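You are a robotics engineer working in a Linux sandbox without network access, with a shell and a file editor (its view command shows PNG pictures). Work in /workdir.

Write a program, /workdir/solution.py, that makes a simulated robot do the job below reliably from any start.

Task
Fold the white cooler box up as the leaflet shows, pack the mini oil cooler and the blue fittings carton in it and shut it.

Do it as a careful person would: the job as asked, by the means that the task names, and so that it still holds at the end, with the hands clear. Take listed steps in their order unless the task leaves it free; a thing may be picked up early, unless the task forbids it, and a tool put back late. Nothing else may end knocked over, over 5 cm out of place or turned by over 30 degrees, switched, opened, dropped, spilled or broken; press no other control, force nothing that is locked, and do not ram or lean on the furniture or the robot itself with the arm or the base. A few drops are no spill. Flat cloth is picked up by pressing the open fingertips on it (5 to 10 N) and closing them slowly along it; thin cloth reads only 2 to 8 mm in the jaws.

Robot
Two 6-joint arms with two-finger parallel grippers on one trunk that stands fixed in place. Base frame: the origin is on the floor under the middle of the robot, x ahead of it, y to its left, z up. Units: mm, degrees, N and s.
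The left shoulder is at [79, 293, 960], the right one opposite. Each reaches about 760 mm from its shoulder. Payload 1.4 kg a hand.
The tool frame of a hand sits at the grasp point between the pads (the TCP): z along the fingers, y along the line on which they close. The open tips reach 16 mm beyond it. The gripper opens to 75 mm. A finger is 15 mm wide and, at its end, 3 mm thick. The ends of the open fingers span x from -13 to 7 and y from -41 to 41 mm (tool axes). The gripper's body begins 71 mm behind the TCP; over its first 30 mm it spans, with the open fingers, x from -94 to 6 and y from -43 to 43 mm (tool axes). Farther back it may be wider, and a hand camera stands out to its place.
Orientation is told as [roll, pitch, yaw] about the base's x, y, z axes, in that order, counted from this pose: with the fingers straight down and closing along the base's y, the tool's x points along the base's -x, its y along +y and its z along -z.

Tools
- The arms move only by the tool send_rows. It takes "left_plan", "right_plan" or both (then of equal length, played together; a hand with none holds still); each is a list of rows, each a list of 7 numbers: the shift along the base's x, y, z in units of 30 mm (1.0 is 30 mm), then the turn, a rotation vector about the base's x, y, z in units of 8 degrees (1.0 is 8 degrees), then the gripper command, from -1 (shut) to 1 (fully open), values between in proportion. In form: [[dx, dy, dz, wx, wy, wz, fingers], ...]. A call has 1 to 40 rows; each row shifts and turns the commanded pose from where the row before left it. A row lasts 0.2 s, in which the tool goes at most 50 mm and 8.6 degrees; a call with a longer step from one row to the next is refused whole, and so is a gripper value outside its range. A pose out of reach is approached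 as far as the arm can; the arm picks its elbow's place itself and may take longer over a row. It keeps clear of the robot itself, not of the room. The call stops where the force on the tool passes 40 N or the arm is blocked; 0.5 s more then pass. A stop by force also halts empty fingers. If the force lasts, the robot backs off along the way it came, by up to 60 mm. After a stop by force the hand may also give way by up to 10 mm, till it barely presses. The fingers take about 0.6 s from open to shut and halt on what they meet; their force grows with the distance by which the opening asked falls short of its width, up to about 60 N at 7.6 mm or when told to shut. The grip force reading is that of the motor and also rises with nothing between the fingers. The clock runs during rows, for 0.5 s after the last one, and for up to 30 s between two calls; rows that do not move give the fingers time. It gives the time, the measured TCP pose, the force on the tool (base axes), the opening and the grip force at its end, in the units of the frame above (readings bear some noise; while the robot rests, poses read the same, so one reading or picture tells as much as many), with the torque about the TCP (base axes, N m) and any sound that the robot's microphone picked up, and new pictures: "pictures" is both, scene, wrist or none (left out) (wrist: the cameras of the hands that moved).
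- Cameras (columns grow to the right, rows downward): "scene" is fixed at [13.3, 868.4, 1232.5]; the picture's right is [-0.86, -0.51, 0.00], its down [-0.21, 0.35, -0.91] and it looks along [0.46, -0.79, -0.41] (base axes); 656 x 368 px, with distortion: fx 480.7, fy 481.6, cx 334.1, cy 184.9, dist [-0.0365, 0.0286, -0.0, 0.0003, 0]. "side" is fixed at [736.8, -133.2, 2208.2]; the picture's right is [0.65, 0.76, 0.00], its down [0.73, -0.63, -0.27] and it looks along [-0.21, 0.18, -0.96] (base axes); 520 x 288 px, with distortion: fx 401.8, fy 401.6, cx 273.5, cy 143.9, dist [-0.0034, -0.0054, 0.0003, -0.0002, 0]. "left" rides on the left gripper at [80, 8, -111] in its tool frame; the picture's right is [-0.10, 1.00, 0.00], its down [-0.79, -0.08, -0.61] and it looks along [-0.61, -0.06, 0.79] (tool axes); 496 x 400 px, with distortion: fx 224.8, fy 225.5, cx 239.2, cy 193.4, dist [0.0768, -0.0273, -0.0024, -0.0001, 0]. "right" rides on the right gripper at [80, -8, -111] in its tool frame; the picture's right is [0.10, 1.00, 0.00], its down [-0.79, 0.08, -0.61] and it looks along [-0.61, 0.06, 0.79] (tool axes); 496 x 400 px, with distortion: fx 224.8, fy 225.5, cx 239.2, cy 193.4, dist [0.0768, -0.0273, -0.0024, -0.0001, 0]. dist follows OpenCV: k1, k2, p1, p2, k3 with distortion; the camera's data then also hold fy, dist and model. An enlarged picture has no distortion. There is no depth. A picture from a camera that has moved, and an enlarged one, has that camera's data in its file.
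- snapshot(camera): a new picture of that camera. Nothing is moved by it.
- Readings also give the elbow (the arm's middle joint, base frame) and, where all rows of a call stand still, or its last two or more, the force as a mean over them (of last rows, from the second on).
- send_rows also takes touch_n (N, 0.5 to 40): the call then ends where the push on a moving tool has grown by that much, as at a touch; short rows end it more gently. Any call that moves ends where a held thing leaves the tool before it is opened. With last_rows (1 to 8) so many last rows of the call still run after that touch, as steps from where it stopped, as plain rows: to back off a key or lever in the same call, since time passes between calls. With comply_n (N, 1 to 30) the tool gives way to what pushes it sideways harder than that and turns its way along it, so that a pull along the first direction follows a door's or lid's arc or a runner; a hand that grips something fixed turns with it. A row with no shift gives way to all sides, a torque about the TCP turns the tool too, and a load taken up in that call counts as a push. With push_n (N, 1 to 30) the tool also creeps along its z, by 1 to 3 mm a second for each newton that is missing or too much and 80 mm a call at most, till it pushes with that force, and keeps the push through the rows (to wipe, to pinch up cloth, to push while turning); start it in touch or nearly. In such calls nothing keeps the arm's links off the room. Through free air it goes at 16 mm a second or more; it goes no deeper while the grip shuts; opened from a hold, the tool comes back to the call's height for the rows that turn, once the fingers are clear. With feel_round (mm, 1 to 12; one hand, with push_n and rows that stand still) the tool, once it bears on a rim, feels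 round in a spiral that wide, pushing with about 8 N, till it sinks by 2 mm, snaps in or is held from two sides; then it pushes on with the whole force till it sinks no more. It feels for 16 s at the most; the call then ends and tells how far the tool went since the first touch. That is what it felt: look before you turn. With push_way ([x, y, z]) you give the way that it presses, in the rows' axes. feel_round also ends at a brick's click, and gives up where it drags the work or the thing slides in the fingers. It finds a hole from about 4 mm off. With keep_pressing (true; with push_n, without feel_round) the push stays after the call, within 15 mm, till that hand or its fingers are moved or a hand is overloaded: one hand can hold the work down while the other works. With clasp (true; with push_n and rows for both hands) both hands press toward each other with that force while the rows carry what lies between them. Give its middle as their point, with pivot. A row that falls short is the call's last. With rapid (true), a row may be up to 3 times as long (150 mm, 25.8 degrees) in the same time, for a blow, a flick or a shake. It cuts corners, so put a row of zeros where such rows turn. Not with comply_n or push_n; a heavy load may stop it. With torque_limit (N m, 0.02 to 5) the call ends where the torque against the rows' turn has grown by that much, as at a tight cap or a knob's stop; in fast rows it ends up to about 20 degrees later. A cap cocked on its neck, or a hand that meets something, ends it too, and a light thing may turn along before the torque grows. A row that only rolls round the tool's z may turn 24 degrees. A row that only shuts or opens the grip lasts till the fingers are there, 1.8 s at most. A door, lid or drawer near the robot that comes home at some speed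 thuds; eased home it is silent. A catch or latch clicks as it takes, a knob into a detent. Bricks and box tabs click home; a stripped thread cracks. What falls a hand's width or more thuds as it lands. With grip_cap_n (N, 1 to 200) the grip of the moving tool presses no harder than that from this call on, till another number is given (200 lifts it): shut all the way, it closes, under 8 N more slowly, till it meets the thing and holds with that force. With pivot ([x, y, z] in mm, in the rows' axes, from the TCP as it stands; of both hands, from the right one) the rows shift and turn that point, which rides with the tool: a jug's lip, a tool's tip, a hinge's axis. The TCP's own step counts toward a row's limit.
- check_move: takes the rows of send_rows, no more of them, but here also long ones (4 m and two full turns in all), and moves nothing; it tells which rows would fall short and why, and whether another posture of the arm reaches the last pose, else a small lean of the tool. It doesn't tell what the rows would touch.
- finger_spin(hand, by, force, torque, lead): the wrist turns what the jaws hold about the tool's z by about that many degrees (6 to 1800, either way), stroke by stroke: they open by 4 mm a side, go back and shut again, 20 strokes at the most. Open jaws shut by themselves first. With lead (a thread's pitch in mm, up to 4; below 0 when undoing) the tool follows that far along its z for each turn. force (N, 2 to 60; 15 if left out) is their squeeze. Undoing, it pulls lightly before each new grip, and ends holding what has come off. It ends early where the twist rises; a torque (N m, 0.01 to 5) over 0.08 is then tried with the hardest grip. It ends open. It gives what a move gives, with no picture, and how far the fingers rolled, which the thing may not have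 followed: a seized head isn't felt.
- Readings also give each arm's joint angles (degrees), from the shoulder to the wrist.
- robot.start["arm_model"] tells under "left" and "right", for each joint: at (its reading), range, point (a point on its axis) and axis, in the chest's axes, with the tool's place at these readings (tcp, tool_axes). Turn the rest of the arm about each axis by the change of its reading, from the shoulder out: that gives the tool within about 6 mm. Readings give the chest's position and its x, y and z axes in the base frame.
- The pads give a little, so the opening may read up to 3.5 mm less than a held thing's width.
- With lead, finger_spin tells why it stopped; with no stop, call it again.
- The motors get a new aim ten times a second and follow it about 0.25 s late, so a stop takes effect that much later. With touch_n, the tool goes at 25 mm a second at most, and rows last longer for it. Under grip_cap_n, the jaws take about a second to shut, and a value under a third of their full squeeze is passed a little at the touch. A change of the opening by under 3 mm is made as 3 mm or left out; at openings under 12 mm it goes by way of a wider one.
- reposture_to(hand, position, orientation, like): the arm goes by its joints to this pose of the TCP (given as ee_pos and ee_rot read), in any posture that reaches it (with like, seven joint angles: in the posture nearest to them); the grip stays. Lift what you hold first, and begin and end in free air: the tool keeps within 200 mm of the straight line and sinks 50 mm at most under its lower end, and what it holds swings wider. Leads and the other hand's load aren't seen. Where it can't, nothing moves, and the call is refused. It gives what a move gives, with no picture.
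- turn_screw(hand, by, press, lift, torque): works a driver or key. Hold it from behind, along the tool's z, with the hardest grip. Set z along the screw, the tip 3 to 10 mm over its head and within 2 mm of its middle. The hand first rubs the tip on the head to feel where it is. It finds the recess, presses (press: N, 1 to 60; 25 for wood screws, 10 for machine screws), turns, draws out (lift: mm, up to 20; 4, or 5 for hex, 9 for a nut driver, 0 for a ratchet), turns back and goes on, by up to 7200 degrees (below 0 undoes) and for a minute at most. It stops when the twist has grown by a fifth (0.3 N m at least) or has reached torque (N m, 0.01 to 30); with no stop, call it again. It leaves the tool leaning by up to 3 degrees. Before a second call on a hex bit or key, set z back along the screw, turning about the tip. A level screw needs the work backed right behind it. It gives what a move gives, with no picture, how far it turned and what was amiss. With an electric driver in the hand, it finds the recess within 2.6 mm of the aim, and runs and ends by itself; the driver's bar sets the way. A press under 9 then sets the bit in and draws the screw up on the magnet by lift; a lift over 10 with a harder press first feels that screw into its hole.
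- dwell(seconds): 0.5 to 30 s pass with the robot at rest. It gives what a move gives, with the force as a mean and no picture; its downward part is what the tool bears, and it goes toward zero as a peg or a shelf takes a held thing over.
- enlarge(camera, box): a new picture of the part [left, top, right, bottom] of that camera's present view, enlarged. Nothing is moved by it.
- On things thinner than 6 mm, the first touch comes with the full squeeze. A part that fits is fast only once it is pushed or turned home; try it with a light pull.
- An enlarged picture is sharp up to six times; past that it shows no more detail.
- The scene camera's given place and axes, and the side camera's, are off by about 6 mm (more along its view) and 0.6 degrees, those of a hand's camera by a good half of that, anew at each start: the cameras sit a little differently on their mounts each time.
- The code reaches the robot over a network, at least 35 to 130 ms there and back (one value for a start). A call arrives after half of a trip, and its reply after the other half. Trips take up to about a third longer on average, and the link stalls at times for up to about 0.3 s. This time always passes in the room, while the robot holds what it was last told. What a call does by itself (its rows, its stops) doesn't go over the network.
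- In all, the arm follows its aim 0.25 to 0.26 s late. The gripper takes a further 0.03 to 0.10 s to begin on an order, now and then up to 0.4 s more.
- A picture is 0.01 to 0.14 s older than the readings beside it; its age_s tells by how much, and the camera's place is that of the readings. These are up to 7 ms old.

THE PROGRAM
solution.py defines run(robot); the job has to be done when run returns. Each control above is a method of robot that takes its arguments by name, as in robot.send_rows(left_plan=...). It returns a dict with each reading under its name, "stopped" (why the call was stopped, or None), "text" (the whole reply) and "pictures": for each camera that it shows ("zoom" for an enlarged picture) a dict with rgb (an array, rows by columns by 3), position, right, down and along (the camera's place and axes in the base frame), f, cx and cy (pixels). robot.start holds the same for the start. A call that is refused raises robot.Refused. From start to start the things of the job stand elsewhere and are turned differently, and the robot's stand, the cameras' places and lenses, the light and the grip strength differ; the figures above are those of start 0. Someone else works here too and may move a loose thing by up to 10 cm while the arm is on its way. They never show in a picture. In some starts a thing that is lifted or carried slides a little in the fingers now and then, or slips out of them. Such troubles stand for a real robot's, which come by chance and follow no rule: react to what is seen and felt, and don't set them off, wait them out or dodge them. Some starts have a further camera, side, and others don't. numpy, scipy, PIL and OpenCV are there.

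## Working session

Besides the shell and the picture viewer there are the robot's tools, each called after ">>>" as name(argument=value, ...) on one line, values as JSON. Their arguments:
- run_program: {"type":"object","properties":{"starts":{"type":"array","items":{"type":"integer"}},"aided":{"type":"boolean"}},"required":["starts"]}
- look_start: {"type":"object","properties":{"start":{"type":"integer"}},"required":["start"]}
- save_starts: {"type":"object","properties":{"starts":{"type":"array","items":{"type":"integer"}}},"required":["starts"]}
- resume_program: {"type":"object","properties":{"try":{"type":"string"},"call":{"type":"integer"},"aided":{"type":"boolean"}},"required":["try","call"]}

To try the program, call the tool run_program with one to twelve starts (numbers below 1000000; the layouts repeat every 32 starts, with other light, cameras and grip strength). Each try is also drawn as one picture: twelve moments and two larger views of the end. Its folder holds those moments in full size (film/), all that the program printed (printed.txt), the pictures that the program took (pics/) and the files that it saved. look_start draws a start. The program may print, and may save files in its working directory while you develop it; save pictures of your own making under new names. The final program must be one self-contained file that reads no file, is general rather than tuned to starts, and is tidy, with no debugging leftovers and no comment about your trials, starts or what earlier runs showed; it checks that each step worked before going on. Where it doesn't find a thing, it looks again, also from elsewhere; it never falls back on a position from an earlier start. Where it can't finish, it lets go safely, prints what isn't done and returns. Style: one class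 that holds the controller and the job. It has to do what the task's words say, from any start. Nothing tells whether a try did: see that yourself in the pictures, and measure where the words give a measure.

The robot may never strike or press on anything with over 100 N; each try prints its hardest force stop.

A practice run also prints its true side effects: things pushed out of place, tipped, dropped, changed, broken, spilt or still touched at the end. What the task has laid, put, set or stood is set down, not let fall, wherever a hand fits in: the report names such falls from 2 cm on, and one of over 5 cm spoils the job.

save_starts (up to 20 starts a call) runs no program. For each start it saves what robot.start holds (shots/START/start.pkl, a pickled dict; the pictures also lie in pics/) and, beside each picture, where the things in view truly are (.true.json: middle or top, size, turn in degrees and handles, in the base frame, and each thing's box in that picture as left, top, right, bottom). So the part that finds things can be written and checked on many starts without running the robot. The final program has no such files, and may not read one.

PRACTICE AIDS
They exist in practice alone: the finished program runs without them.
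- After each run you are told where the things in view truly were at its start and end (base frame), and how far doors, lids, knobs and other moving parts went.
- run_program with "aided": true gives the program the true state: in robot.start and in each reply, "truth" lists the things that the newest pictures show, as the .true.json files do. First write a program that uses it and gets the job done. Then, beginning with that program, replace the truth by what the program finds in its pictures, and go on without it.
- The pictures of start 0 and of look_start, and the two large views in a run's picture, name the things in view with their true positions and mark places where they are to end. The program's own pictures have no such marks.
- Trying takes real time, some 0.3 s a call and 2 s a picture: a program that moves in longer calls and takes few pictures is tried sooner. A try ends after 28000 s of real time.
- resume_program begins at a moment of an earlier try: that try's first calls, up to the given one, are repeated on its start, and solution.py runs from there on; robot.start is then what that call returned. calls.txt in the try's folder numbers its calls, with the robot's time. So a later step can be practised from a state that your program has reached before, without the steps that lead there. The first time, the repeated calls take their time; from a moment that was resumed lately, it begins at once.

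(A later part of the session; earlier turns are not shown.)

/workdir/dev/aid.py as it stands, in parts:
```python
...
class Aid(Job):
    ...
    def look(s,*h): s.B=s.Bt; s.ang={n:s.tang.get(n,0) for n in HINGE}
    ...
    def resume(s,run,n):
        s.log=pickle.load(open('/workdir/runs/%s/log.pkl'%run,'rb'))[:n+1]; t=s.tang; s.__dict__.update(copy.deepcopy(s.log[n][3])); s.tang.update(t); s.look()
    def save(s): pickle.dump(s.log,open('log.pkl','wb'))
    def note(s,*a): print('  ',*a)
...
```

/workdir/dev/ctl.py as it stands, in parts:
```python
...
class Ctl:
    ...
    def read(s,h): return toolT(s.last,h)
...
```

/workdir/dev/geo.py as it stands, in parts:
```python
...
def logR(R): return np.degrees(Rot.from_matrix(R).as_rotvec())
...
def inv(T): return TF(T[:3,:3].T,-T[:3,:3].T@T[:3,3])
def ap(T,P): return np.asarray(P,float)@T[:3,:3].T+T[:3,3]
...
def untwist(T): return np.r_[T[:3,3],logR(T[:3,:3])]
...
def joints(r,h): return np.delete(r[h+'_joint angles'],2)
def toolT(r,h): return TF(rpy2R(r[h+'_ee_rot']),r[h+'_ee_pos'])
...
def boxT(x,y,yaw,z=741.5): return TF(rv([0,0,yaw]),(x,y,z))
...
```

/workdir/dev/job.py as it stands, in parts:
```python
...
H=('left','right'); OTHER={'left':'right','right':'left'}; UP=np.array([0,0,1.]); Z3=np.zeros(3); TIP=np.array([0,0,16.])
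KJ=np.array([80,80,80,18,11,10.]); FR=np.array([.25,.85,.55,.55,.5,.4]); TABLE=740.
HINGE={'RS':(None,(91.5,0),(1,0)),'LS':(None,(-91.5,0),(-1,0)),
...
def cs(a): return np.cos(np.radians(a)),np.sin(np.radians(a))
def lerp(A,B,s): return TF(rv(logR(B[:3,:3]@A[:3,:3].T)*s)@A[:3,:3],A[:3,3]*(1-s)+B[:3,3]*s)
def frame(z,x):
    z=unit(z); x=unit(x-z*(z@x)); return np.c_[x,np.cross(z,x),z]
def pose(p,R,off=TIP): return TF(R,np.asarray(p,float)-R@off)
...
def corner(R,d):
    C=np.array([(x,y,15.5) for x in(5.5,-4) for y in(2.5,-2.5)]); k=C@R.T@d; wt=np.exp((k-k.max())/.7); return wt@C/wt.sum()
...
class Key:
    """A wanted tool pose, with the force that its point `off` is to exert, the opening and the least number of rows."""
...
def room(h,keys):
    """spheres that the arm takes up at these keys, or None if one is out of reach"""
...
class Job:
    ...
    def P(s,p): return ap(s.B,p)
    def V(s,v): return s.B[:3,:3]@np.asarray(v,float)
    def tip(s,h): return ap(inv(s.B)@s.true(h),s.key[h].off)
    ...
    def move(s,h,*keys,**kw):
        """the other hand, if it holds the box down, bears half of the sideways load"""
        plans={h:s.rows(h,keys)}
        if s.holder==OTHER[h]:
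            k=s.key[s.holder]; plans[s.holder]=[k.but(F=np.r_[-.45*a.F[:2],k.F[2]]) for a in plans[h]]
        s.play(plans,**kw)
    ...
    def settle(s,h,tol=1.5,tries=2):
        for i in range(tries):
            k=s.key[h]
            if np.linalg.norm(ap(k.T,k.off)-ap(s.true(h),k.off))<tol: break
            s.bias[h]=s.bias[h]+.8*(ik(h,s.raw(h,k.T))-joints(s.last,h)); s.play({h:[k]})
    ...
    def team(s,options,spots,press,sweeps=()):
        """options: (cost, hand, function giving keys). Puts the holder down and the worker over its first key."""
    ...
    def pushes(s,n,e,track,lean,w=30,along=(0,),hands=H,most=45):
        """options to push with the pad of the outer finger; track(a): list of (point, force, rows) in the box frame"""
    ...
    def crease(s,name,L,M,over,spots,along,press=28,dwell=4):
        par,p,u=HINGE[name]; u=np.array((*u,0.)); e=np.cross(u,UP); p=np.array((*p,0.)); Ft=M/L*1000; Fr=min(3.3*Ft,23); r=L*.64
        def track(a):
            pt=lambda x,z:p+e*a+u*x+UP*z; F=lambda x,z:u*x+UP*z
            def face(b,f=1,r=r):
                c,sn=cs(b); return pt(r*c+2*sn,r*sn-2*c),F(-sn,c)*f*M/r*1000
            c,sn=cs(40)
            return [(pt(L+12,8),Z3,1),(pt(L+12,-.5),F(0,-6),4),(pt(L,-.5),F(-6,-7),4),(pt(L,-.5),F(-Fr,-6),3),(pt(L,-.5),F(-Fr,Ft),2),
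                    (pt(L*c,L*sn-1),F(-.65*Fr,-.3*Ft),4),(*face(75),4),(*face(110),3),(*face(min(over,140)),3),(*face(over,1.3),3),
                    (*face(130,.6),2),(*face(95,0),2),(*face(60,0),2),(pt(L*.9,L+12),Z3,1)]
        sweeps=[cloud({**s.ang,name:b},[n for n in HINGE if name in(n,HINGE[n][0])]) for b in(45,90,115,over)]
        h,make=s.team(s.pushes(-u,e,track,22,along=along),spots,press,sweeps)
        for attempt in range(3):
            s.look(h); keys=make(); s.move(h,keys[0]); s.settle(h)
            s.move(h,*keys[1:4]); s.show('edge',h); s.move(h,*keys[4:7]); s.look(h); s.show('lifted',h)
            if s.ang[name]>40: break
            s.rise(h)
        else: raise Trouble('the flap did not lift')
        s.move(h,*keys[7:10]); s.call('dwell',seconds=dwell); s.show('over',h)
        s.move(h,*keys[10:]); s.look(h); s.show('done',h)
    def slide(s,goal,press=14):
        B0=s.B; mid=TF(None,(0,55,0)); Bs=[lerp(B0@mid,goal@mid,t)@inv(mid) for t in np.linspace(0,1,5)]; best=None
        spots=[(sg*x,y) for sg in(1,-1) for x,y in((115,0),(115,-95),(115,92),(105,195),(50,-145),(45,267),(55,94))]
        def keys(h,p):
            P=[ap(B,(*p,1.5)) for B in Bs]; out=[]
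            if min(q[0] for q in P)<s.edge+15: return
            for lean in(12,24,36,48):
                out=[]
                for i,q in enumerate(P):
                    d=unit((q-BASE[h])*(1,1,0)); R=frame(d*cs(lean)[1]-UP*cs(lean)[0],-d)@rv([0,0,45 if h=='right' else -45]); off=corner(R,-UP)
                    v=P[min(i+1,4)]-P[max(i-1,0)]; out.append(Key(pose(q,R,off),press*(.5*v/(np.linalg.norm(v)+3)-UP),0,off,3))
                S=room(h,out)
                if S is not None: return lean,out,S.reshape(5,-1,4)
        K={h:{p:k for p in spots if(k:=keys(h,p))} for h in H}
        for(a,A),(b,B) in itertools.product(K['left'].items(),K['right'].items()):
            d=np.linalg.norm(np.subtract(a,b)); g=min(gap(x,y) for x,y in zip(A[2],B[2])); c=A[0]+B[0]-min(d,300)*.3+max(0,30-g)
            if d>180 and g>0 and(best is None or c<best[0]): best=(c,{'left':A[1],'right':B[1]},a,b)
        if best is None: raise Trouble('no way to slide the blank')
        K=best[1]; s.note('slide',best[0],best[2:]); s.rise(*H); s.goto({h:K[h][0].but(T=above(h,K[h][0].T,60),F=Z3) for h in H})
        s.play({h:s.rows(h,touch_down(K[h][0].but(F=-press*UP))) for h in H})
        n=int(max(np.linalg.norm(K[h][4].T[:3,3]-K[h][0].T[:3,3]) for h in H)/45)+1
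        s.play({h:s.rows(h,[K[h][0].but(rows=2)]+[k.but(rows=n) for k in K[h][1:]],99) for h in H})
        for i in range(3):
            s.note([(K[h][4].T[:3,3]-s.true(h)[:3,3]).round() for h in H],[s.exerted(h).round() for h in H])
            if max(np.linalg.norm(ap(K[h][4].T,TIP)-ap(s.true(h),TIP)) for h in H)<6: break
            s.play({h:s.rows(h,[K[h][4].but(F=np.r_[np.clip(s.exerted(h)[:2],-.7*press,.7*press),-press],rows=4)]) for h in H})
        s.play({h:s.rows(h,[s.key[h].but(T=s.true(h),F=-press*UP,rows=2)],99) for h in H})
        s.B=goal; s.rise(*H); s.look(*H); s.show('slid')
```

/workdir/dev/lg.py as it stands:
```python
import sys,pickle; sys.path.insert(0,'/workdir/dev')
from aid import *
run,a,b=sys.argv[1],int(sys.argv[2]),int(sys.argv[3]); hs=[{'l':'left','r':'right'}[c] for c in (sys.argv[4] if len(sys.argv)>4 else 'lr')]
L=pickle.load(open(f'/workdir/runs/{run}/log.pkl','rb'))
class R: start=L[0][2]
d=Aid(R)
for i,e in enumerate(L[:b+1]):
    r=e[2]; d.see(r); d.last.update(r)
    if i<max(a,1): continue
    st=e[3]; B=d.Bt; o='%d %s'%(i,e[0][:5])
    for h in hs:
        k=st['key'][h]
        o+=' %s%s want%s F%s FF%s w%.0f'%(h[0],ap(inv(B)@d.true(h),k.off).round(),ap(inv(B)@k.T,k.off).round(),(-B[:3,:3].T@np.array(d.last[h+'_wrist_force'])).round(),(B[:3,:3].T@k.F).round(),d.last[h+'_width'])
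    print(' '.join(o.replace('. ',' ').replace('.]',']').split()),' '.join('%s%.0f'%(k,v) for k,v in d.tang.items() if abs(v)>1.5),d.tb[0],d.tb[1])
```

>>> resume_program(try="024_start10", call=16, aided=true)

```text
start 10: the program ran to its end; ended at 75 s after 20 calls; force stops 0; side effects: parcel is still touched; picture: runs/027_start10/film.png
truly, at the start (base frame, mm): white cooler box middle [433.0, -16.0, 741.0], turned -72.0 degrees; mini oil cooler middle [583.0, -263.0, 753.0], turned 40.0 degrees; white cooler box inside top [435.0, -15.0, 743.0], turned -72.0 degrees; blue fittings carton middle [413.0, -254.0, 753.0], turned 122.0 degrees; folded blue t-shirt middle [482.0, 516.0, 769.0], turned -89.0 degrees; folded blue t-shirt middle [490.0, 507.0, 749.0], turned -91.0 degrees; white cooler box right front ear middle [377.0, -154.0, 741.0], turned to -0.0 degrees (shut 90.0, open 0.0); white cooler box inner wall middle [295.0, -61.0, 741.0], turned to 0.0 degrees (shut 90.0, open 0.0); white cooler box wall top middle [319.0, -53.0, 741.0], turned to -0.0 degrees (shut 90.0, open 0.0); white cooler box right side middle [469.0, -124.0, 741.0], turned to 0.0 degrees (shut 90.0, open 0.0); white cooler box front wall middle [344.0, -45.0, 741.0], turned to -0.0 degrees (shut 90.0, open 0.0); white cooler box left side middle [397.0, 93.0, 741.0], turned to 0.0 degrees (shut 90.0, open 0.0); white cooler box left back ear middle [486.0, 122.0, 741.0], turned to 0.0 degrees (shut 90.0, open 0.0); white cooler box left front ear middle [306.0, 62.0, 741.0], turned to -0.0 degrees (shut 90.0, open 0.0); white cooler box right back ear middle [558.0, -94.0, 741.0], turned to 0.0 degrees (shut 90.0, open 0.0); white cooler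 box left lid wing middle [577.0, 142.0, 741.0], turned to 0.0 degrees (shut 90.0, open 0.0)
truly, at the end (base frame, mm): white cooler box middle [419.0, 78.0, 741.0], turned 6.0 degrees; mini oil cooler middle [583.0, -263.0, 753.0], turned 40.0 degrees; white cooler box inside top [419.0, 80.0, 743.0], turned 6.0 degrees; blue fittings carton middle [413.0, -254.0, 753.0], turned 122.0 degrees; white cooler box left side middle [305.0, 66.0, 742.0], turned to 0.2 degrees (shut 90.0, open 0.0); white cooler box right side middle [532.0, 91.0, 744.0], turned to 5.8 degrees (shut 90.0, open 0.0); white cooler box front wall middle [429.0, -15.0, 742.0], turned to 0.1 degrees (shut 90.0, open 0.0); white cooler box back wall middle [409.0, 172.0, 741.0], turned to 0.1 degrees (shut 90.0, open 0.0); white cooler box right back ear middle [522.0, 184.0, 744.0], turned to 0.1 degrees (shut 90.0, open 0.0); white cooler box wall top middle [432.0, -41.0, 742.0], turned to -0.1 degrees (shut 90.0, open 0.0); white cooler box left front ear middle [316.0, -30.0, 742.0], turned to 0.2 degrees (shut 90.0, open 0.0); white cooler box left back ear middle [296.0, 159.0, 742.0], turned to 0.1 degrees (shut 90.0, open 0.0); white cooler box inner wall middle [435.0, -66.0, 742.0], turned to 0.1 degrees (shut 90.0, open 0.0); white cooler box right front ear middle [543.0, -6.0, 744.0], turned to 0.1 degrees (shut 90.0, open 0.0); white cooler box right lid wing middle [502.0, 275.0, 742.0], turned to 0.2 degrees (shut 90.0, open 0.0); white cooler box lid middle [399.0, 261.0, 742.0], turned to -0.1 degrees (shut 90.0, open 0.0)
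truly, parts that move: white cooler box right front ear turns from 90 (shut) to 0 (open) degrees: -0 at the start, -0.1 to 0.2 on the way, 0.1 at the end; white cooler box inner wall turns from 90 (shut) to 0 (open) degrees: 0 at the start, 0 to 0.2 on the way, 0.1 at the end; white cooler box wall top turns from 90 (shut) to 0 (open) degrees: -0 at the start, -0.2 to -0 on the way, -0.1 at the end; white cooler box right side turns from 90 (shut) to 0 (open) degrees: 0 at the start, -0.1 to 5.8 on the way, 5.8 at the end; white cooler box front wall turns from 90 (shut) to 0 (open) degrees: -0 at the start, -0 to 0.2 on the way, 0.1 at the end; white cooler box left side turns from 90 (shut) to 0 (open) degrees: 0 at the start, 0 to 0.2 on the way, 0.2 at the end; white cooler box left back ear turns from 90 (shut) to 0 (open) degrees: 0 at the start, 0 to 0.1 on the way, 0.1 at the end; white cooler box left front ear turns from 90 (shut) to 0 (open) degrees: -0 at the start, -0 to 0.2 on the way, 0.2 at the end
   team left cost 18 gap 22 (15, 28, 1, -25) holder [-20.   -0.    1.5] [ 2.5  2.3 -9.4]
22 t51 edge l[132.4 25.5 -0.3] F[-10 -3 -10] w38 B419,78,741,6,0
23 t54 lifted l[70.6 18.1 22.8] F[-3 1 1] w37 B419,78,741,6,0
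28 t61 edge l[134.3 26.2 -0.6] F[-10 -5 -10] w38 B419,78,741,6,0
29 t64 lifted l[67.2 17.1 20.2] F[-3 0 0] w37 B419,78,741,6,0
34 t71 edge l[133.3 22.7 -0.3] F[ -9 -3 -10] w38 B419,78,741,6,0
35 t73 lifted l[73.6 17 19.5] F[1 1 0] w37 RS6 B419,78,741,6,0
TROUBLE the flap did not lift
```

```bash
cd /workdir; python3 - <<'E'
import sys,pickle,glob; sys.path.insert(0,'/workdir/dev')
from aid import *
np.set_printoptions(precision=2)
D={h:[] for h in H}
for f in sorted(glob.glob('runs/*/log.pkl')):
  try: L=pickle.load(open(f,'rb'))
  except Exception as e: continue
  if int(f[5:8])<12: continue
  for i,e in enumerate(L):
    if len(e)<4 or not e[3] or e[0]!='send_rows': continue
    r=e[2]; c=e[3].get('cmd',e[3])
    if r['stopped'] or any('reach' in k for k in r): break
    for h in H:
        if h+'_plan' not in e[1] or h not in c: continue
        q=joints(r,h); qc=ik(h,c[h])
        if qc is None or q[2]<30: continue
        tau=-jac(h,q).T@np.r_[r[h+'_wrist_force'],r[h+'_moment']]
        D[h].append(np.r_[qc-q,tau,int(f[5:8]),i])
for h in H:
    A=np.unique(np.array(D[h])[:,:12].round(2),axis=0); print(h,len(A))
    for j in range(6):
        x=np.radians(A[:,j]); y=A[:,6+j]; m=abs(A[:,j])>1.5
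        if m.sum()<3: continue
        k=(x[m]@y[m])/(x[m]@x[m]); print('  j',j+1,'K %.1f'%k,'rms %.2f'%np.std(y[m]-k*x[m]),m.sum(),' '.join('%.0f:%.1f'%(a,b) for a,b in sorted(zip(A[m,j],y[m]))[::max(1,m.sum()//12)]))
E
```

```text
left 92
  j 1 K 78.2 rms 0.27 4 -2:-2.0 3:3.2 3:3.6 3:4.6
  j 2 K 78.3 rms 0.64 47 2:2.1 2:4.1 3:4.3 3:4.7 3:3.6 4:5.2 4:6.5 5:6.7 5:7.8 7:8.4 7:9.0 7:9.1 7:9.0 8:10.1 8:10.9 8:10.2
  j 3 K 76.3 rms 0.63 45 2:3.2 2:3.2 2:3.6 2:3.0 2:2.1 2:2.8 2:2.9 3:4.6 3:3.6 3:4.2 3:4.1 4:5.3 4:4.7 4:4.7 4:5.6
  j 4 K 10.4 rms 0.26 38 -5:-1.4 -5:-1.2 -5:-1.1 -4:-0.8 -2:-0.5 2:0.4 2:0.6 5:1.0 10:2.2 10:1.7 11:1.9 11:1.9 11:1.9
  j 5 K 9.9 rms 0.13 44 2:0.3 2:0.1 2:0.2 2:0.3 3:0.5 3:0.3 3:0.7 4:0.6 6:1.3 7:1.1 7:1.1 7:1.2 7:1.2 8:1.5 8:1.5
  j 6 K 9.8 rms 0.05 14 -2:-0.4 -2:-0.4 -2:-0.5 -2:-0.4 -2:-0.3 -2:-0.3 -2:-0.3 -2:-0.4 -2:-0.2 -2:-0.3 -2:-0.2 -2:-0.2 -2:-0.2 -2:-0.3
right 256
  j 1 K 73.5 rms 0.80 72 -4:-5.2 -2:-2.6 2:1.6 2:2.3 2:2.5 2:3.3 3:3.5 4:4.2 4:5.5 5:5.6 5:6.4 5:7.2
  j 2 K 73.2 rms 1.23 103 -2:-0.3 2:0.0 2:1.4 2:1.0 2:3.5 3:3.3 4:4.8 4:4.7 5:6.1 8:9.8 9:11.2 9:11.7 9:12.6
  j 3 K 55.3 rms 2.14 68 -13:5.4 -2:-0.5 -2:-1.1 2:1.6 2:1.5 2:2.4 2:2.9 3:4.7 3:6.0 4:5.7 4:5.8 4:6.4 4:5.6 5:5.8
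  j 4 K 9.8 rms 0.49 79 -11:-2.4 -7:-1.9 -5:-1.1 -5:-1.5 -4:-0.9 -4:-1.1 -3:-0.4 -2:-0.1 -2:-0.4 2:0.3 4:0.6 6:0.9 7:0.9 15:-0.6
  j 5 K 10.2 rms 0.24 127 -14:-2.7 -13:-2.4 -13:-2.3 -12:-2.1 -7:-1.1 -4:-0.9 -3:-0.9 -2:-0.7 -2:-0.2 2:0.5 3:0.7 5:1.1 11:2.3
  j 6 K 8.7 rms 0.13 69 -2:-0.4 2:0.2 2:0.3 2:0.2 2:0.2 2:0.3 2:0.2 2:0.4 3:0.5 4:0.7 4:0.6 4:0.5 4:0.7 4:0.7
```

```bash
cd /workdir; sed -i 's/KJ=np.array(\[80,80,80,18,11,10.\])/KJ=np.array([80,80,80,10,10,10.])/' dev/job.py
cat > dev/t6.py <<'E'
import sys; sys.path.insert(0,'/workdir/dev')
from job import *
E={'RS':((136.5,0),(-1,0),40,45,14),'LS':((-136.5,0),(1,0),40,45,14),'FW':((0,-166.6),(0,1),20,60,11),'RW':((123.8,195),(-1,0),20,37,17),'LW':((-123.8,195),(1,0),20,37,17),'TK':((0,286),(0,-1),45,37,21)}
def best(B,k):
    p,n,al,L,Fr=E[k]; n=B[:3,:3]@np.r_[n,0]; e=np.cross(UP,n); p=ap(B,np.r_[p,-1.5])
    for lam in(45,35,25,15,7):
        for h in H:
            for b in(0,15,-15,28,-28):
                for sg in(1,-1):
                    z=-UP+np.tan(np.radians(lam))*n+np.tan(np.radians(b))*e; R=frame(z,sg*e); off=np.array([0,-np.sign(R[:,1]@n)*20,16.])
                    for a in(0,al,-al):
                        q=p+e*a
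                        if room(h,[Key(pose(q-n*10,R,off),-5*UP,40,off),Key(pose(q,R,off),n*Fr-5*UP,40,off),Key(pose(q+UP*10,R,off),n*Fr+UP*5,40,off),Key(pose(q+UP*28+n*L*.4,R,off),n*6,40,off)]) is not None: return '%s%-2d'%(h[0],lam)
    return ' - '
for yaw in(40,20,0,-20,-45,-70,-90):
    print('yaw',yaw,'   '.join(E))
    for Y in(0,80,160,240):
        print('  Y%-4d'%Y,' | '.join(' '.join(best(boxT(X,Y,yaw),k) for k in E) for X in(360,400,440)))
E
time python3 dev/t6.py
```

```text
yaw 40 RS   LS   FW   RW   LW   TK
  Y0    l45 r35 r45 l45  -  l25 | l35 l45 r45 l45 l15 l35 | l35 l45 r35 l45 l25 l45
  Y80   l35 r35 r45 l45  -  l25 | l35 l45 r45 l35 l15 l35 | l25 l45 r35 l35 l25 l45
  Y160  l35 l35 r45 l35  -  l15 | l25 l45 r45 l35 l15 l25 | l25 l45 r25 l25 l25 l45
  Y240  l35 l35 r45 l25  -  l15 | l25 l45 r35 l25 l25 l25 | l25 l45 l15 l15 l25 l45
yaw 20 RS   LS   FW   RW   LW   TK
  Y0    l25 r25 r45 l35  -  l45 | l15 l35 r45 l25 l15 l45 | l7  l45 r45 l25 l25 l45
  Y80   l25 l25 r45 l25  -  l45 | l25 l35 r45 l25 l25 l45 | l15 l45 r45 l15 l25 l45
  Y160  l25 l25 r45 l15  -  l45 | l25 l35 r45 l15 l25 l45 | l15 l45 r45 l7  l35 l45
  Y240  l25 l25 r45 l15  -  l35 | l15 l35 r45 l7  l25 l45 | l15 l45 r45 l7  l35 l45
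yaw 0 RS   LS   FW   RW   LW   TK
  Y0    l15  -  r45 l15 l7  l45 | l7  l25 r45 l7  l25 l45 |  -  l35 r45 l7  l45 l45
  Y80   l15  -  r45 l7  l7  l45 | l15 l25 r45 l7  l25 l45 |  -  l35 r45  -  l45 l45
  Y160  l15  -  r45 l15 l7  l45 | l7  l25 r45 l7  l25 l45 |  -  l35 r45  -  l45 l45
  Y240  l15  -  l45 l15 l7  l35 | l7  l25 l45 l7  l25 l35 |  -  l35 r45 l7  l45 l35
yaw -20 RS   LS   FW   RW   LW   TK
  Y0    r25 l25 r45  -  l45 l45 | r15 l35 r45  -  l45 l45 | r7  l45 r45  -  l45 l45
  Y80   r25 l25 r45 l7  l45 l45 | r15 l35 r45  -  l45 l45 | r7  l45 r45  -  l45 l35
  Y160  r15 l25 r45 l15 l45 l35 |  -  l35 l45 l7  l45 l25 |  -  l45 l45  -  l45 l25
  Y240  l15 l25 l45 l15 l45 l25 | l7  l35 l45 l15 l45 l15 |  -  l45 l45 l7  l45 l15
yaw -45 RS   LS   FW   RW   LW   TK
  Y0    r45 l45 r35  -  l45 l25 | r45 l45 r45  -  l45 l15 | r35 l45 r45  -  l45 l7 
  Y80   r45 l45 r25 l7  l45 l15 | r45 l45 r45  -  l45 l15 | r35 l45 l45  -  l45 l7 
  Y160  r45 l45 l25 l15 l45 l15 | r45 l45 r45  -  l45 l7  | r25 l45 l45  -  l45  - 
  Y240  r45 l45 l25 l15 l45 l15 | r35 l45 l45 l7  l45 l7  | l15 l45 l45  -  l45  - 
yaw -70 RS   LS   FW   RW   LW   TK
  Y0    r45 l45 l7  r45 l45  -  | r45 l45 r25 r25 l45  -  | r45 l45 l35  -  l45  - 
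  Y80   r45 l45 l15 r45 l45 l7  | r45 l45 l25  -  l45  -  | r45 l45 l35  -  l45  - 
  Y160  r45 l45 l15 l15 l45  -  | r45 l45 l25  -  l45  -  | r45 l45 l35  -  l45  - 
  Y240  r45 l45 l15 l25 l45  -  | r45 l45 l25 l15 l45  -  | r45 l45 l35  -  l45  - 
yaw -90 RS   LS   FW   RW   LW   TK
  Y0    r45 l45  -  r45 l45  -  | r45 l45 l7  r45 l45  -  | r45 l45 l25 r45 l45  - 
  Y80   r45 l45  -  r45 l45  -  | r45 l45 l7  r45 l45  -  | r45 l45 l25 r45 l45  - 
  Y160  r45 l45  -  r45 l45  -  | r45 l45 l7  r45 l45  -  | r45 l45 l25  -  l45  - 
  Y240  l45 l45  -  r45 l45  -  | l45 l45 l7  l25 l45  -  | l45 l45 l25 l7  l35  - 
real	2m3.436s
user	1m52.797s
sys	0m0.234s
```

```bash
cd /workdir
python3 - <<'E'
p='dev/job.py'; t=open(p).read()
a=t.index("            c,sn=cs(40)"); b=t.index("        sweeps=[cloud")
t=t[:a]+"""            edge=lambda b:pt(L*cs(b)[0],L*cs(b)[1]-1)
            return [(pt(L+12,12),Z3,1),(pt(L+12,-.5),F(0,-6),5),(pt(L,-.5),F(-6,-7),4),(pt(L,-.5),F(-Fr,-6),3),(pt(L,-.5),F(-Fr,Ft+1),2),
                    (edge(22),F(-Fr,.4*Ft),2),(edge(42),F(-.6*Fr,-.3*Ft),2),(*face(75),3),(*face(110),3),(*face(min(over,140)),3),(*face(over,1.3),3),
                    (*face(130,.6),2),(*face(95,0),2),(*face(60,0),2),(pt(L*.9,L+12),Z3,1)]
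"""+t[b:]
t=t.replace("keys[4:7]","keys[4:8]").replace("keys[7:10]","keys[8:11]").replace("keys[10:]","keys[11:]").replace("Fr=min(3.3*Ft,23)","Fr=min(3*Ft,21)")
t=t.replace("            s.note([(K[h][4]","            0 and s.note([(K[h][4]")
open(p,'w').write(t)
E
cat > solution.py <<'E'
import sys; sys.path.insert(0,'/workdir/dev')
from aid import *
def run(robot):
    s=Aid(robot)
    try:
        G=boxT(410,80,-40)
        for i in range(3):
            e=untwist(inv(s.B)@G)
            if np.linalg.norm(e[:2])<15 and abs(e[5])<6: break
            s.slide(lerp(s.B,G,min(1,45/abs(e[5]))))
        s.crease('RS',45,.23,140,[(-20,0),(0,0),(-45,0),(-20,30)],(0,25,-25))
        s.crease('LS',45,.23,140,[(10,0),(30,0),(10,-30)],(0,25,-25))
    except Trouble as e: print('TROUBLE',e)
    finally: s.save()
E
ANG="dict(RS=80,LS=80)" python3 dev/dry.py 10 | tail -4
```

```text
### call 2 left margin -2.9 [13.3 83.1 17.1 70.3 89.8 40.9] [549.1 164.  698.2]
   team right cost 12 gap 27 (20, -20, 1, 25) holder [-20.    0.    1.5] [ 3.4  0.5 -9.4]
   team left cost 9 gap 26 (20, 0, -1, 25) holder [10.  -0.   1.5] [ 0.3  5.3 -8.5]
dry ok 25 calls, sim 59 s, cpu 9 s
```

>>> run_program(starts=[10], aided=true)

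```text
start 10: the program ran to its end; ended at 49 s after 24 calls; force stops 1, the hardest at 40 N; side effects: none; picture: runs/028_start10/film.png
truly, at the start (base frame, mm): white cooler box middle [433.0, -16.0, 741.0], turned -72.0 degrees; mini oil cooler middle [583.0, -263.0, 753.0], turned 40.0 degrees; white cooler box inside top [435.0, -15.0, 743.0], turned -72.0 degrees; blue fittings carton middle [413.0, -254.0, 753.0], turned 122.0 degrees; folded blue t-shirt middle [482.0, 516.0, 769.0], turned -89.0 degrees; folded blue t-shirt middle [490.0, 507.0, 749.0], turned -91.0 degrees; white cooler box right front ear middle [377.0, -154.0, 741.0], turned to -0.0 degrees (shut 90.0, open 0.0); white cooler box inner wall middle [295.0, -61.0, 741.0], turned to 0.0 degrees (shut 90.0, open 0.0); white cooler box wall top middle [319.0, -53.0, 741.0], turned to -0.0 degrees (shut 90.0, open 0.0); white cooler box right side middle [469.0, -124.0, 741.0], turned to 0.0 degrees (shut 90.0, open 0.0); white cooler box front wall middle [344.0, -45.0, 741.0], turned to -0.0 degrees (shut 90.0, open 0.0); white cooler box left side middle [397.0, 93.0, 741.0], turned to 0.0 degrees (shut 90.0, open 0.0); white cooler box left back ear middle [486.0, 122.0, 741.0], turned to 0.0 degrees (shut 90.0, open 0.0); white cooler box left front ear middle [306.0, 62.0, 741.0], turned to -0.0 degrees (shut 90.0, open 0.0); white cooler box right back ear middle [558.0, -94.0, 741.0], turned to 0.0 degrees (shut 90.0, open 0.0); white cooler box left lid wing middle [577.0, 142.0, 741.0], turned to 0.0 degrees (shut 90.0, open 0.0)
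truly, at the end (base frame, mm): white cooler box middle [421.0, 74.0, 741.0], turned -42.0 degrees; mini oil cooler middle [583.0, -263.0, 753.0], turned 40.0 degrees; white cooler box inside top [422.0, 75.0, 743.0], turned -42.0 degrees; blue fittings carton middle [413.0, -254.0, 753.0], turned 122.0 degrees; white cooler box right side middle [506.0, -2.0, 742.0], turned to 0.0 degrees (shut 90.0, open 0.0); white cooler box right front ear middle [441.0, -74.0, 742.0], turned to 0.0 degrees (shut 90.0, open 0.0); white cooler box left side middle [335.0, 150.0, 742.0], turned to 0.2 degrees (shut 90.0, open 0.0); white cooler box front wall middle [358.0, 3.0, 742.0], turned to 0.1 degrees (shut 90.0, open 0.0); white cooler box back wall middle [483.0, 144.0, 742.0], turned to 0.0 degrees (shut 90.0, open 0.0); white cooler box wall top middle [341.0, -16.0, 742.0], turned to -0.0 degrees (shut 90.0, open 0.0); white cooler box right back ear middle [568.0, 68.0, 742.0], turned to 0.2 degrees (shut 90.0, open 0.0); white cooler box left front ear middle [271.0, 77.0, 742.0], turned to 0.1 degrees (shut 90.0, open 0.0); white cooler box left back ear middle [398.0, 219.0, 742.0], turned to 0.1 degrees (shut 90.0, open 0.0); white cooler box inner wall middle [324.0, -35.0, 742.0], turned to -0.0 degrees (shut 90.0, open 0.0); white cooler box lid middle [543.0, 210.0, 742.0], turned to -0.0 degrees (shut 90.0, open 0.0); white cooler box left lid wing middle [467.0, 282.0, 742.0], turned to -0.0 degrees (shut 90.0, open 0.0)
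truly, parts that move: white cooler box right front ear turns from 90 (shut) to 0 (open) degrees: -0 at the start, -0 to -0 on the way, 0 at the end; white cooler box inner wall turns from 90 (shut) to 0 (open) degrees: 0 at the start, 0 to 0 on the way, -0 at the end; white cooler box wall top turns from 90 (shut) to 0 (open) degrees: -0 at the start, -0 to -0 on the way, -0 at the end; white cooler box right side turns from 90 (shut) to 0 (open) degrees: 0 at the start, 0 to 0 on the way, 0 at the end; white cooler box front wall turns from 90 (shut) to 0 (open) degrees: -0 at the start, -0 to 0.1 on the way, 0.1 at the end; white cooler box left side turns from 90 (shut) to 0 (open) degrees: 0 at the start, 0 to 0.2 on the way, 0.2 at the end; white cooler box left back ear turns from 90 (shut) to 0 (open) degrees: 0 at the start, 0 to 0.1 on the way, 0.1 at the end; white cooler box left front ear turns from 90 (shut) to 0 (open) degrees: -0 at the start, -0 to 0.1 on the way, 0.1 at the end
   slide -66.0 ((-105, 195), (115, -95))
8 t18 slid B420,75,742,-42,0
   team right cost 12 gap 27 (20, -20, 1, 25) holder [-20.   -0.    1.5] [ 3.4  0.6 -9.4]
12 t30 edge r[127.8 -31.6 0.4] F[-14 1 -7] w31 B420,75,741,-42,0
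13 t32 lifted r[ 51.9 -34.2 31.8] F[-0 -2 1] w30 B420,75,741,-42,0
18 t40 edge r[128.5 -25.5 1.5] F[-14 1 -6] w31 B420,75,741,-42,0
19 t42 lifted r[ 50 -30.7 33.3] F[-2 -3 1] w30 B420,75,741,-42,0
TROUBLE stopped in row 11 (right hand): the force on the tool passed its limit at 40 N (the readings are from after the stop); the commanded pose is now the measured one
```

```bash
cd /workdir; python3 dev/lg.py 028_start10 9 14 r; cat > solution.py <<'E'
import sys; sys.path.insert(0,'/workdir/dev')
from aid import *
def run(robot):
    s=Aid(robot); s.resume('028_start10',10); h='right'; s.holder='left'; L=45; Fr=15
    u=np.array([1.,0,0]); e=np.cross(u,UP); p=np.array([91.5,0,0]); pt=lambda x,z:p+e*25+u*x+UP*z; F=lambda x,z:u*x+UP*z
    try:
      for lam,b,wd in((20,0,30),(35,0,30),(11,0,55),(6,0,75),(6,-20,75)):
        s.look(); N,E=s.V(-u),s.V(e); R=frame(-UP+np.tan(np.radians(lam))*N+np.tan(np.radians(b))*E,E); off=np.array([corner(R,-UP)[0],-np.sign(R[:,1]@N)*wd/2,15])
        K=lambda p,F,n=1:Key(pose(s.P(p),R,off),s.V(F),wd,off,n)
        s.move(h,K(pt(L+12,16),Z3)); s.settle(h); s.move(h,K(pt(L+12,-.5),F(0,-6),6)); o='%d %d z%.1f |'%(lam,b,s.tip(h)[2])
        s.move(h,K(pt(L,-.5),F(-6,-7),4),K(pt(L,-.5),F(-Fr,-6),3))
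        for fz in(-6,-2,1,3,5,7,9,11):
            s.move(h,K(pt(L,-.5),F(-Fr,fz))); t=s.tip(h); f=-s.B[:3,:3].T@s.last[h+'_wrist_force']
            o+=' %d:(%.0f,%.1f F%.0f,%.0f a%.1f)'%(fz,t[0],t[2],f[0],f[2],s.tang['RS'])
            if s.tang['RS']>7 or t[0]<110: break
        print(o); s.move(h,K(pt(L+5,22),Z3,3))
    except Trouble as e: print('TROUBLE',e)
    finally: s.save()
E
```

```text
9 send_ r[148 -26 64] want[149 -25 63] F[-0 -1 -1] FF[0 0 0] w30  [420.0, 75.0, 742.0] -42.0
10 send_ r[148 -26 64] want[149 -25 63] F[ 0 -0 -0] FF[0 0 0] w30  [420.0, 75.0, 741.0] -42.0
11 send_ r[147 -25 12] want[149 -25 12] F[ 1 1 -1] FF[0 0 0] w30  [420.0, 75.0, 741.0] -42.0
12 send_ r[128 -32 0] want[136 -25 -0] F[-14 1 -7] FF[-15 -0 -6] w31  [420.0, 75.0, 741.0] -42.0
13 send_ r[ 52 -34 32] want[101 -25 27] F[-0 -2 1] FF[-8 -0 2] w30  [420.0, 75.0, 741.0] -42.0
14 send_ r[ 95 -27 62] want[101 -25 68] F[1 0 1] FF[0 0 0] w30  [420.0, 75.0, 741.0] -42.0
```

>>> resume_program(try="028_start10", call=10, aided=true)

```text
start 10: the program ran to its end; ended at 26 s after 0 calls; force stops 0; side effects: parcel is still touched; picture: runs/029_start10/film.png
truly, at the start (base frame, mm): white cooler box middle [433.0, -16.0, 741.0], turned -72.0 degrees; mini oil cooler middle [583.0, -263.0, 753.0], turned 40.0 degrees; white cooler box inside top [435.0, -15.0, 743.0], turned -72.0 degrees; blue fittings carton middle [413.0, -254.0, 753.0], turned 122.0 degrees; folded blue t-shirt middle [482.0, 516.0, 769.0], turned -89.0 degrees; folded blue t-shirt middle [490.0, 507.0, 749.0], turned -91.0 degrees; white cooler box right front ear middle [377.0, -154.0, 741.0], turned to -0.0 degrees (shut 90.0, open 0.0); white cooler box inner wall middle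 [295.0, -61.0, 741.0], turned to 0.0 degrees (shut 90.0, open 0.0); white cooler box wall top middle [319.0, -53.0, 741.0], turned to -0.0 degrees (shut 90.0, open 0.0); white cooler box right side middle [469.0, -124.0, 741.0], turned to 0.0 degrees (shut 90.0, open 0.0); white cooler box front wall middle [344.0, -45.0, 741.0], turned to -0.0 degrees (shut 90.0, open 0.0); white cooler box left side middle [397.0, 93.0, 741.0], turned to 0.0 degrees (shut 90.0, open 0.0); white cooler box left back ear middle [486.0, 122.0, 741.0], turned to 0.0 degrees (shut 90.0, open 0.0); white cooler box left front ear middle [306.0, 62.0, 741.0], turned to -0.0 degrees (shut 90.0, open 0.0); white cooler box right back ear middle [558.0, -94.0, 741.0], turned to 0.0 degrees (shut 90.0, open 0.0); white cooler box left lid wing middle [577.0, 142.0, 741.0], turned to 0.0 degrees (shut 90.0, open 0.0)
truly, at the end (base frame, mm): white cooler box middle [420.0, 75.0, 741.0], turned -42.0 degrees; mini oil cooler middle [583.0, -263.0, 753.0], turned 40.0 degrees; white cooler box inside top [421.0, 76.0, 743.0], turned -42.0 degrees; blue fittings carton middle [413.0, -254.0, 753.0], turned 122.0 degrees; white cooler box left side middle [335.0, 151.0, 742.0], turned to 0.2 degrees (shut 90.0, open 0.0); white cooler box right side middle [505.0, -1.0, 741.0], turned to 0.0 degrees (shut 90.0, open 0.0); white cooler box front wall middle [357.0, 5.0, 742.0], turned to 0.1 degrees (shut 90.0, open 0.0); white cooler box back wall middle [483.0, 145.0, 741.0], turned to 0.1 degrees (shut 90.0, open 0.0); white cooler box right front ear middle [441.0, -73.0, 742.0], turned to 0.0 degrees (shut 90.0, open 0.0); white cooler box wall top middle [340.0, -15.0, 742.0], turned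 to -0.0 degrees (shut 90.0, open 0.0); white cooler box left front ear middle [271.0, 79.0, 742.0], turned to 0.1 degrees (shut 90.0, open 0.0); white cooler box left back ear middle [397.0, 221.0, 742.0], turned to 0.1 degrees (shut 90.0, open 0.0); white cooler box inner wall middle [323.0, -34.0, 742.0], turned to -0.0 degrees (shut 90.0, open 0.0); white cooler box right back ear middle [567.0, 69.0, 741.0], turned to 0.0 degrees (shut 90.0, open 0.0); white cooler box lid middle [542.0, 211.0, 742.0], turned to 0.0 degrees (shut 90.0, open 0.0); white cooler box left lid wing middle [467.0, 283.0, 742.0], turned to -0.0 degrees (shut 90.0, open 0.0)
truly, parts that move: white cooler box right front ear turns from 90 (shut) to 0 (open) degrees: -0 at the start, -0 to -0 on the way, 0 at the end; white cooler box inner wall turns from 90 (shut) to 0 (open) degrees: 0 at the start, 0 to 0 on the way, -0 at the end; white cooler box wall top turns from 90 (shut) to 0 (open) degrees: -0 at the start, -0 to -0 on the way, -0 at the end; white cooler box right side turns from 90 (shut) to 0 (open) degrees: 0 at the start, 0 to 0 on the way, 0 at the end; white cooler box front wall turns from 90 (shut) to 0 (open) degrees: -0 at the start, -0 to 0.1 on the way, 0.1 at the end; white cooler box left side turns from 90 (shut) to 0 (open) degrees: 0 at the start, 0 to 0.2 on the way, 0.2 at the end; white cooler box left back ear turns from 90 (shut) to 0 (open) degrees: 0 at the start, 0 to 0.1 on the way, 0.1 at the end; white cooler box left front ear turns from 90 (shut) to 0 (open) degrees: -0 at the start, -0 to 0.1 on the way, 0.1 at the end
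TROUBLE a pose is out of reach
```

```bash
cd /workdir; cat > solution.py <<'E'
import sys; sys.path.insert(0,'/workdir/dev')
from aid import *
def run(robot):
    s=Aid(robot); s.resume('028_start10',8); L=45; Fr=15
    u=np.array([-1.,0,0]); e=np.cross(u,UP); p=np.array([-91.5,0,0]); pt=lambda x,z:p+e*25+u*x+UP*z; F=lambda x,z:u*x+UP*z
    try:
      h,_=s.team(s.pushes(-u,e,lambda a:[(pt(L+12,12),Z3,1),(pt(L,0),F(-Fr,0),1)],8,hands=['left']),[(30,0),(50,0)],28)
      for lam,b,wd in((20,0,30),(35,0,30),(50,0,30),(11,0,55),(6,0,75),(6,-20,75)):
        s.look(); N,E=s.V(-u),s.V(e); R=frame(-UP+np.tan(np.radians(lam))*N+np.tan(np.radians(b))*E,-E); off=np.array([corner(R,-UP)[0],-np.sign(R[:,1]@N)*wd/2,15])
        K=lambda p,F,n=1:Key(pose(s.P(p),R,off),s.V(F),wd,off,n)
        s.move(h,K(pt(L+12,16),Z3)); s.settle(h); s.move(h,K(pt(L+12,-.5),F(0,-6),6)); o='%d %d z%.1f |'%(lam,b,s.tip(h)[2])
        s.move(h,K(pt(L,-.5),F(-6,-7),4),K(pt(L,-.5),F(-Fr,-6),3))
        for fz in(-6,-2,1,3,5,7,9,11):
            s.move(h,K(pt(L,-.5),F(-Fr,fz))); t=s.tip(h); f=-s.B[:3,:3].T@s.last[h+'_wrist_force']
            o+=' %d:(%.0f,%.1f F%.0f,%.0f a%.1f)'%(fz,t[0],t[2],f[0],f[2],s.tang['LS'])
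            if s.tang['LS']>7 or t[0]>-110: break
        print(o); s.move(h,K(pt(L+5,22),Z3,3))
    except Trouble as e: print('TROUBLE',e)
    finally: s.save()
E
python3 dev/dry.py 10 028_start10 8 | cut -c1-100
```

```text
   team left cost 8 gap 19 (7, 0, -1, 0) holder [30.  -0.   1.5] [ 0.6  5.3 -8.5]
20 0 z-11.6 | -6:(-41,50.4 F1,1 a0.2)
35 0 z-15.1 | -6:(-69,47.2 F1,1 a0.2)
50 0 z-17.3 | -6:(-96,31.1 F1,1 a0.2)
11 0 z-10.5 | -6:(-21,43.0 F1,1 a0.2)
6 0 z-10.7 | -6:(-12,34.4 F1,1 a0.2)
6 -20 z-15.2 | -6:(-32,12.9 F1,1 a0.2)
dry ok 32 calls, sim 47 s, cpu 2 s
```

>>> resume_program(try="028_start10", call=8, aided=true)

```text
start 10: the program ran to its end; ended at 24 s after 2 calls; force stops 0; side effects: parcel is still touched; picture: runs/030_start10/film.png
truly, at the start (base frame, mm): white cooler box middle [433.0, -16.0, 741.0], turned -72.0 degrees; mini oil cooler middle [583.0, -263.0, 753.0], turned 40.0 degrees; white cooler box inside top [435.0, -15.0, 743.0], turned -72.0 degrees; blue fittings carton middle [413.0, -254.0, 753.0], turned 122.0 degrees; folded blue t-shirt middle [482.0, 516.0, 769.0], turned -89.0 degrees; folded blue t-shirt middle [490.0, 507.0, 749.0], turned -91.0 degrees; white cooler box right front ear middle [377.0, -154.0, 741.0], turned to -0.0 degrees (shut 90.0, open 0.0); white cooler box inner wall middle [295.0, -61.0, 741.0], turned to 0.0 degrees (shut 90.0, open 0.0); white cooler box wall top middle [319.0, -53.0, 741.0], turned to -0.0 degrees (shut 90.0, open 0.0); white cooler box right side middle [469.0, -124.0, 741.0], turned to 0.0 degrees (shut 90.0, open 0.0); white cooler box front wall middle [344.0, -45.0, 741.0], turned to -0.0 degrees (shut 90.0, open 0.0); white cooler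 box left side middle [397.0, 93.0, 741.0], turned to 0.0 degrees (shut 90.0, open 0.0); white cooler box left back ear middle [486.0, 122.0, 741.0], turned to 0.0 degrees (shut 90.0, open 0.0); white cooler box left front ear middle [306.0, 62.0, 741.0], turned to -0.0 degrees (shut 90.0, open 0.0); white cooler box right back ear middle [558.0, -94.0, 741.0], turned to 0.0 degrees (shut 90.0, open 0.0); white cooler box left lid wing middle [577.0, 142.0, 741.0], turned to 0.0 degrees (shut 90.0, open 0.0)
truly, at the end (base frame, mm): white cooler box middle [421.0, 77.0, 741.0], turned -42.0 degrees; mini oil cooler middle [583.0, -263.0, 753.0], turned 40.0 degrees; white cooler box inside top [422.0, 78.0, 743.0], turned -42.0 degrees; blue fittings carton middle [413.0, -254.0, 753.0], turned 122.0 degrees; white cooler box right side middle [506.0, 0.0, 742.0], turned to 0.1 degrees (shut 90.0, open 0.0); white cooler box front wall middle [358.0, 6.0, 742.0], turned to 0.1 degrees (shut 90.0, open 0.0); white cooler box left side middle [336.0, 153.0, 742.0], turned to 0.2 degrees (shut 90.0, open 0.0); white cooler box back wall middle [484.0, 147.0, 742.0], turned to 0.0 degrees (shut 90.0, open 0.0); white cooler box left back ear middle [399.0, 222.0, 742.0], turned to 0.0 degrees (shut 90.0, open 0.0); white cooler box wall top middle [341.0, -13.0, 742.0], turned to -0.0 degrees (shut 90.0, open 0.0); white cooler box right front ear middle [442.0, -72.0, 742.0], turned to 0.0 degrees (shut 90.0, open 0.0); white cooler box right back ear middle [568.0, 70.0, 742.0], turned to 0.0 degrees (shut 90.0, open 0.0); white cooler box inner wall middle [324.0, -32.0, 742.0], turned to -0.0 degrees (shut 90.0, open 0.0); white cooler box left front ear middle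 [272.0, 80.0, 742.0], turned to 0.1 degrees (shut 90.0, open 0.0); white cooler box left lid wing middle [468.0, 285.0, 742.0], turned to -0.0 degrees (shut 90.0, open 0.0); white cooler box lid middle [543.0, 213.0, 742.0], turned to -0.0 degrees (shut 90.0, open 0.0)
truly, parts that move: white cooler box right front ear turns from 90 (shut) to 0 (open) degrees: -0 at the start, -0 to -0 on the way, 0 at the end; white cooler box inner wall turns from 90 (shut) to 0 (open) degrees: 0 at the start, 0 to 0 on the way, -0 at the end; white cooler box wall top turns from 90 (shut) to 0 (open) degrees: -0 at the start, -0 to -0 on the way, -0 at the end; white cooler box right side turns from 90 (shut) to 0 (open) degrees: 0 at the start, 0 to 0.1 on the way, 0.1 at the end; white cooler box front wall turns from 90 (shut) to 0 (open) degrees: -0 at the start, -0 to 0.1 on the way, 0.1 at the end; white cooler box left side turns from 90 (shut) to 0 (open) degrees: 0 at the start, 0 to 0.2 on the way, 0.2 at the end; white cooler box left back ear turns from 90 (shut) to 0 (open) degrees: 0 at the start, 0 to 0 on the way, 0 at the end; white cooler box left front ear turns from 90 (shut) to 0 (open) degrees: -0 at the start, -0 to 0.1 on the way, 0.1 at the end
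   team left cost 8 gap 19 (7, 0, -1, 0) holder [30.  -0.   1.5] [ 0.5  5.3 -8.5]
TROUBLE stopped in row 12 (right hand): the arm was blocked (hand on something outside); the commanded pose is now the measured one
```

```bash
cd /workdir; python3 - <<'E'
import sys,pickle; sys.path.insert(0,'/workdir/dev')
from aid import *
def rep(run,i,h):
    L=pickle.load(open(f'runs/{run}/log.pkl','rb')); e=L[i]; r=e[2]; c=e[3]['cmd'][h]; T=toolT(r,h); qc=ik(h,c); q=joints(r,h)
    La,Lb=fk(h,qc,True)[1],fk(h,q,True)[1]
    print(run,i,h,'d',(c[:3,3]-T[:3,3]).round(),round(np.linalg.norm(c[:3,3]-T[:3,3])),'a%.0f'%np.linalg.norm(logR(c[:3,:3]@T[:3,:3].T)),'q',q.round(),'dq',qc-q,'F',r[h+'_wrist_force'],'FF',e[3]['key'][h].F,'cmdz',c[2,3].round(),(r['stopped'] or '')[:40])
rep('030_start10',10,'right'); rep('028_start10',10,'left'); rep('028_start10',12,'left'); rep('028_start10',12,'right'); rep('027_start10',18,'right');rep('027_start10',22,'right'); rep('024_start10',18,'right')
E
```

```text
030_start10 10 right d [ -97. -100. -102.] 173 a29 q [39. 49. 92.  9. 87. 41.] dq [-0.2  9.8  5.  14.   5.2 -3. ] F [0.1, 1.0, 0.9] FF [  0.    0.  -25.9] cmdz 657.0 stopped in row 12 (right hand): the arm 
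028_start10 10 left d [-83.  61. -56.] 117 a22 q [ 24.  35. 121.  10.  88.  82.] dq [ 0.   7.3  3.9  9.   7.3 -1.9] F [-3.5, 1.4, 27.5] FF [  0.   0. -28.] cmdz 690.0 
028_start10 12 left d [-35.  33. -51.] 70 a11 q [ 24.  34. 120.   9.  88.  82.] dq [ 0.3  6.4  2.2  0.4  6.  -0.3] F [-6.9, 4.1, 29.3] FF [  5.1  -4.6 -28. ] cmdz 699.0 
028_start10 12 right d [-86.  40. -11.] 96 a18 q [ 25.  70.  46.  56.  63. -18.] dq [  5.4   3.    2.4   6.7 -11.2   3.7] F [9.5, -10.5, 7.2] FF [-11.4  10.2  -6. ] cmdz 752.0 
027_start10 18 right d [-69. -66. -87.] 129 a20 q [ 54.  49.  92.  22.  91. -85.] dq [-0.2  9.2  3.4  6.5 -6.1  2. ] F [-2.7, -3.5, 28.4] FF [  0.    0.  -26.7] cmdz 661.0 
027_start10 22 right d [-34. -61. -81.] 107 a14 q [ 54.  49.  90.  22.  92. -85.] dq [-2.   8.5  3.2  2.  -1.8  0.5] F [-7.8, -2.6, 26.4] FF [  7.5   0.8 -26.7] cmdz 674.0 
024_start10 18 right d [-79. -78. -99.] 149 a22 q [ 54.  50.  91.  23.  91. -85.] dq [-0.1 10.6  4.7  5.9 -6.3  2.3] F [-4.4, -3.3, 31.8] FF [  0.   0. -29.] cmdz 648.0 
```

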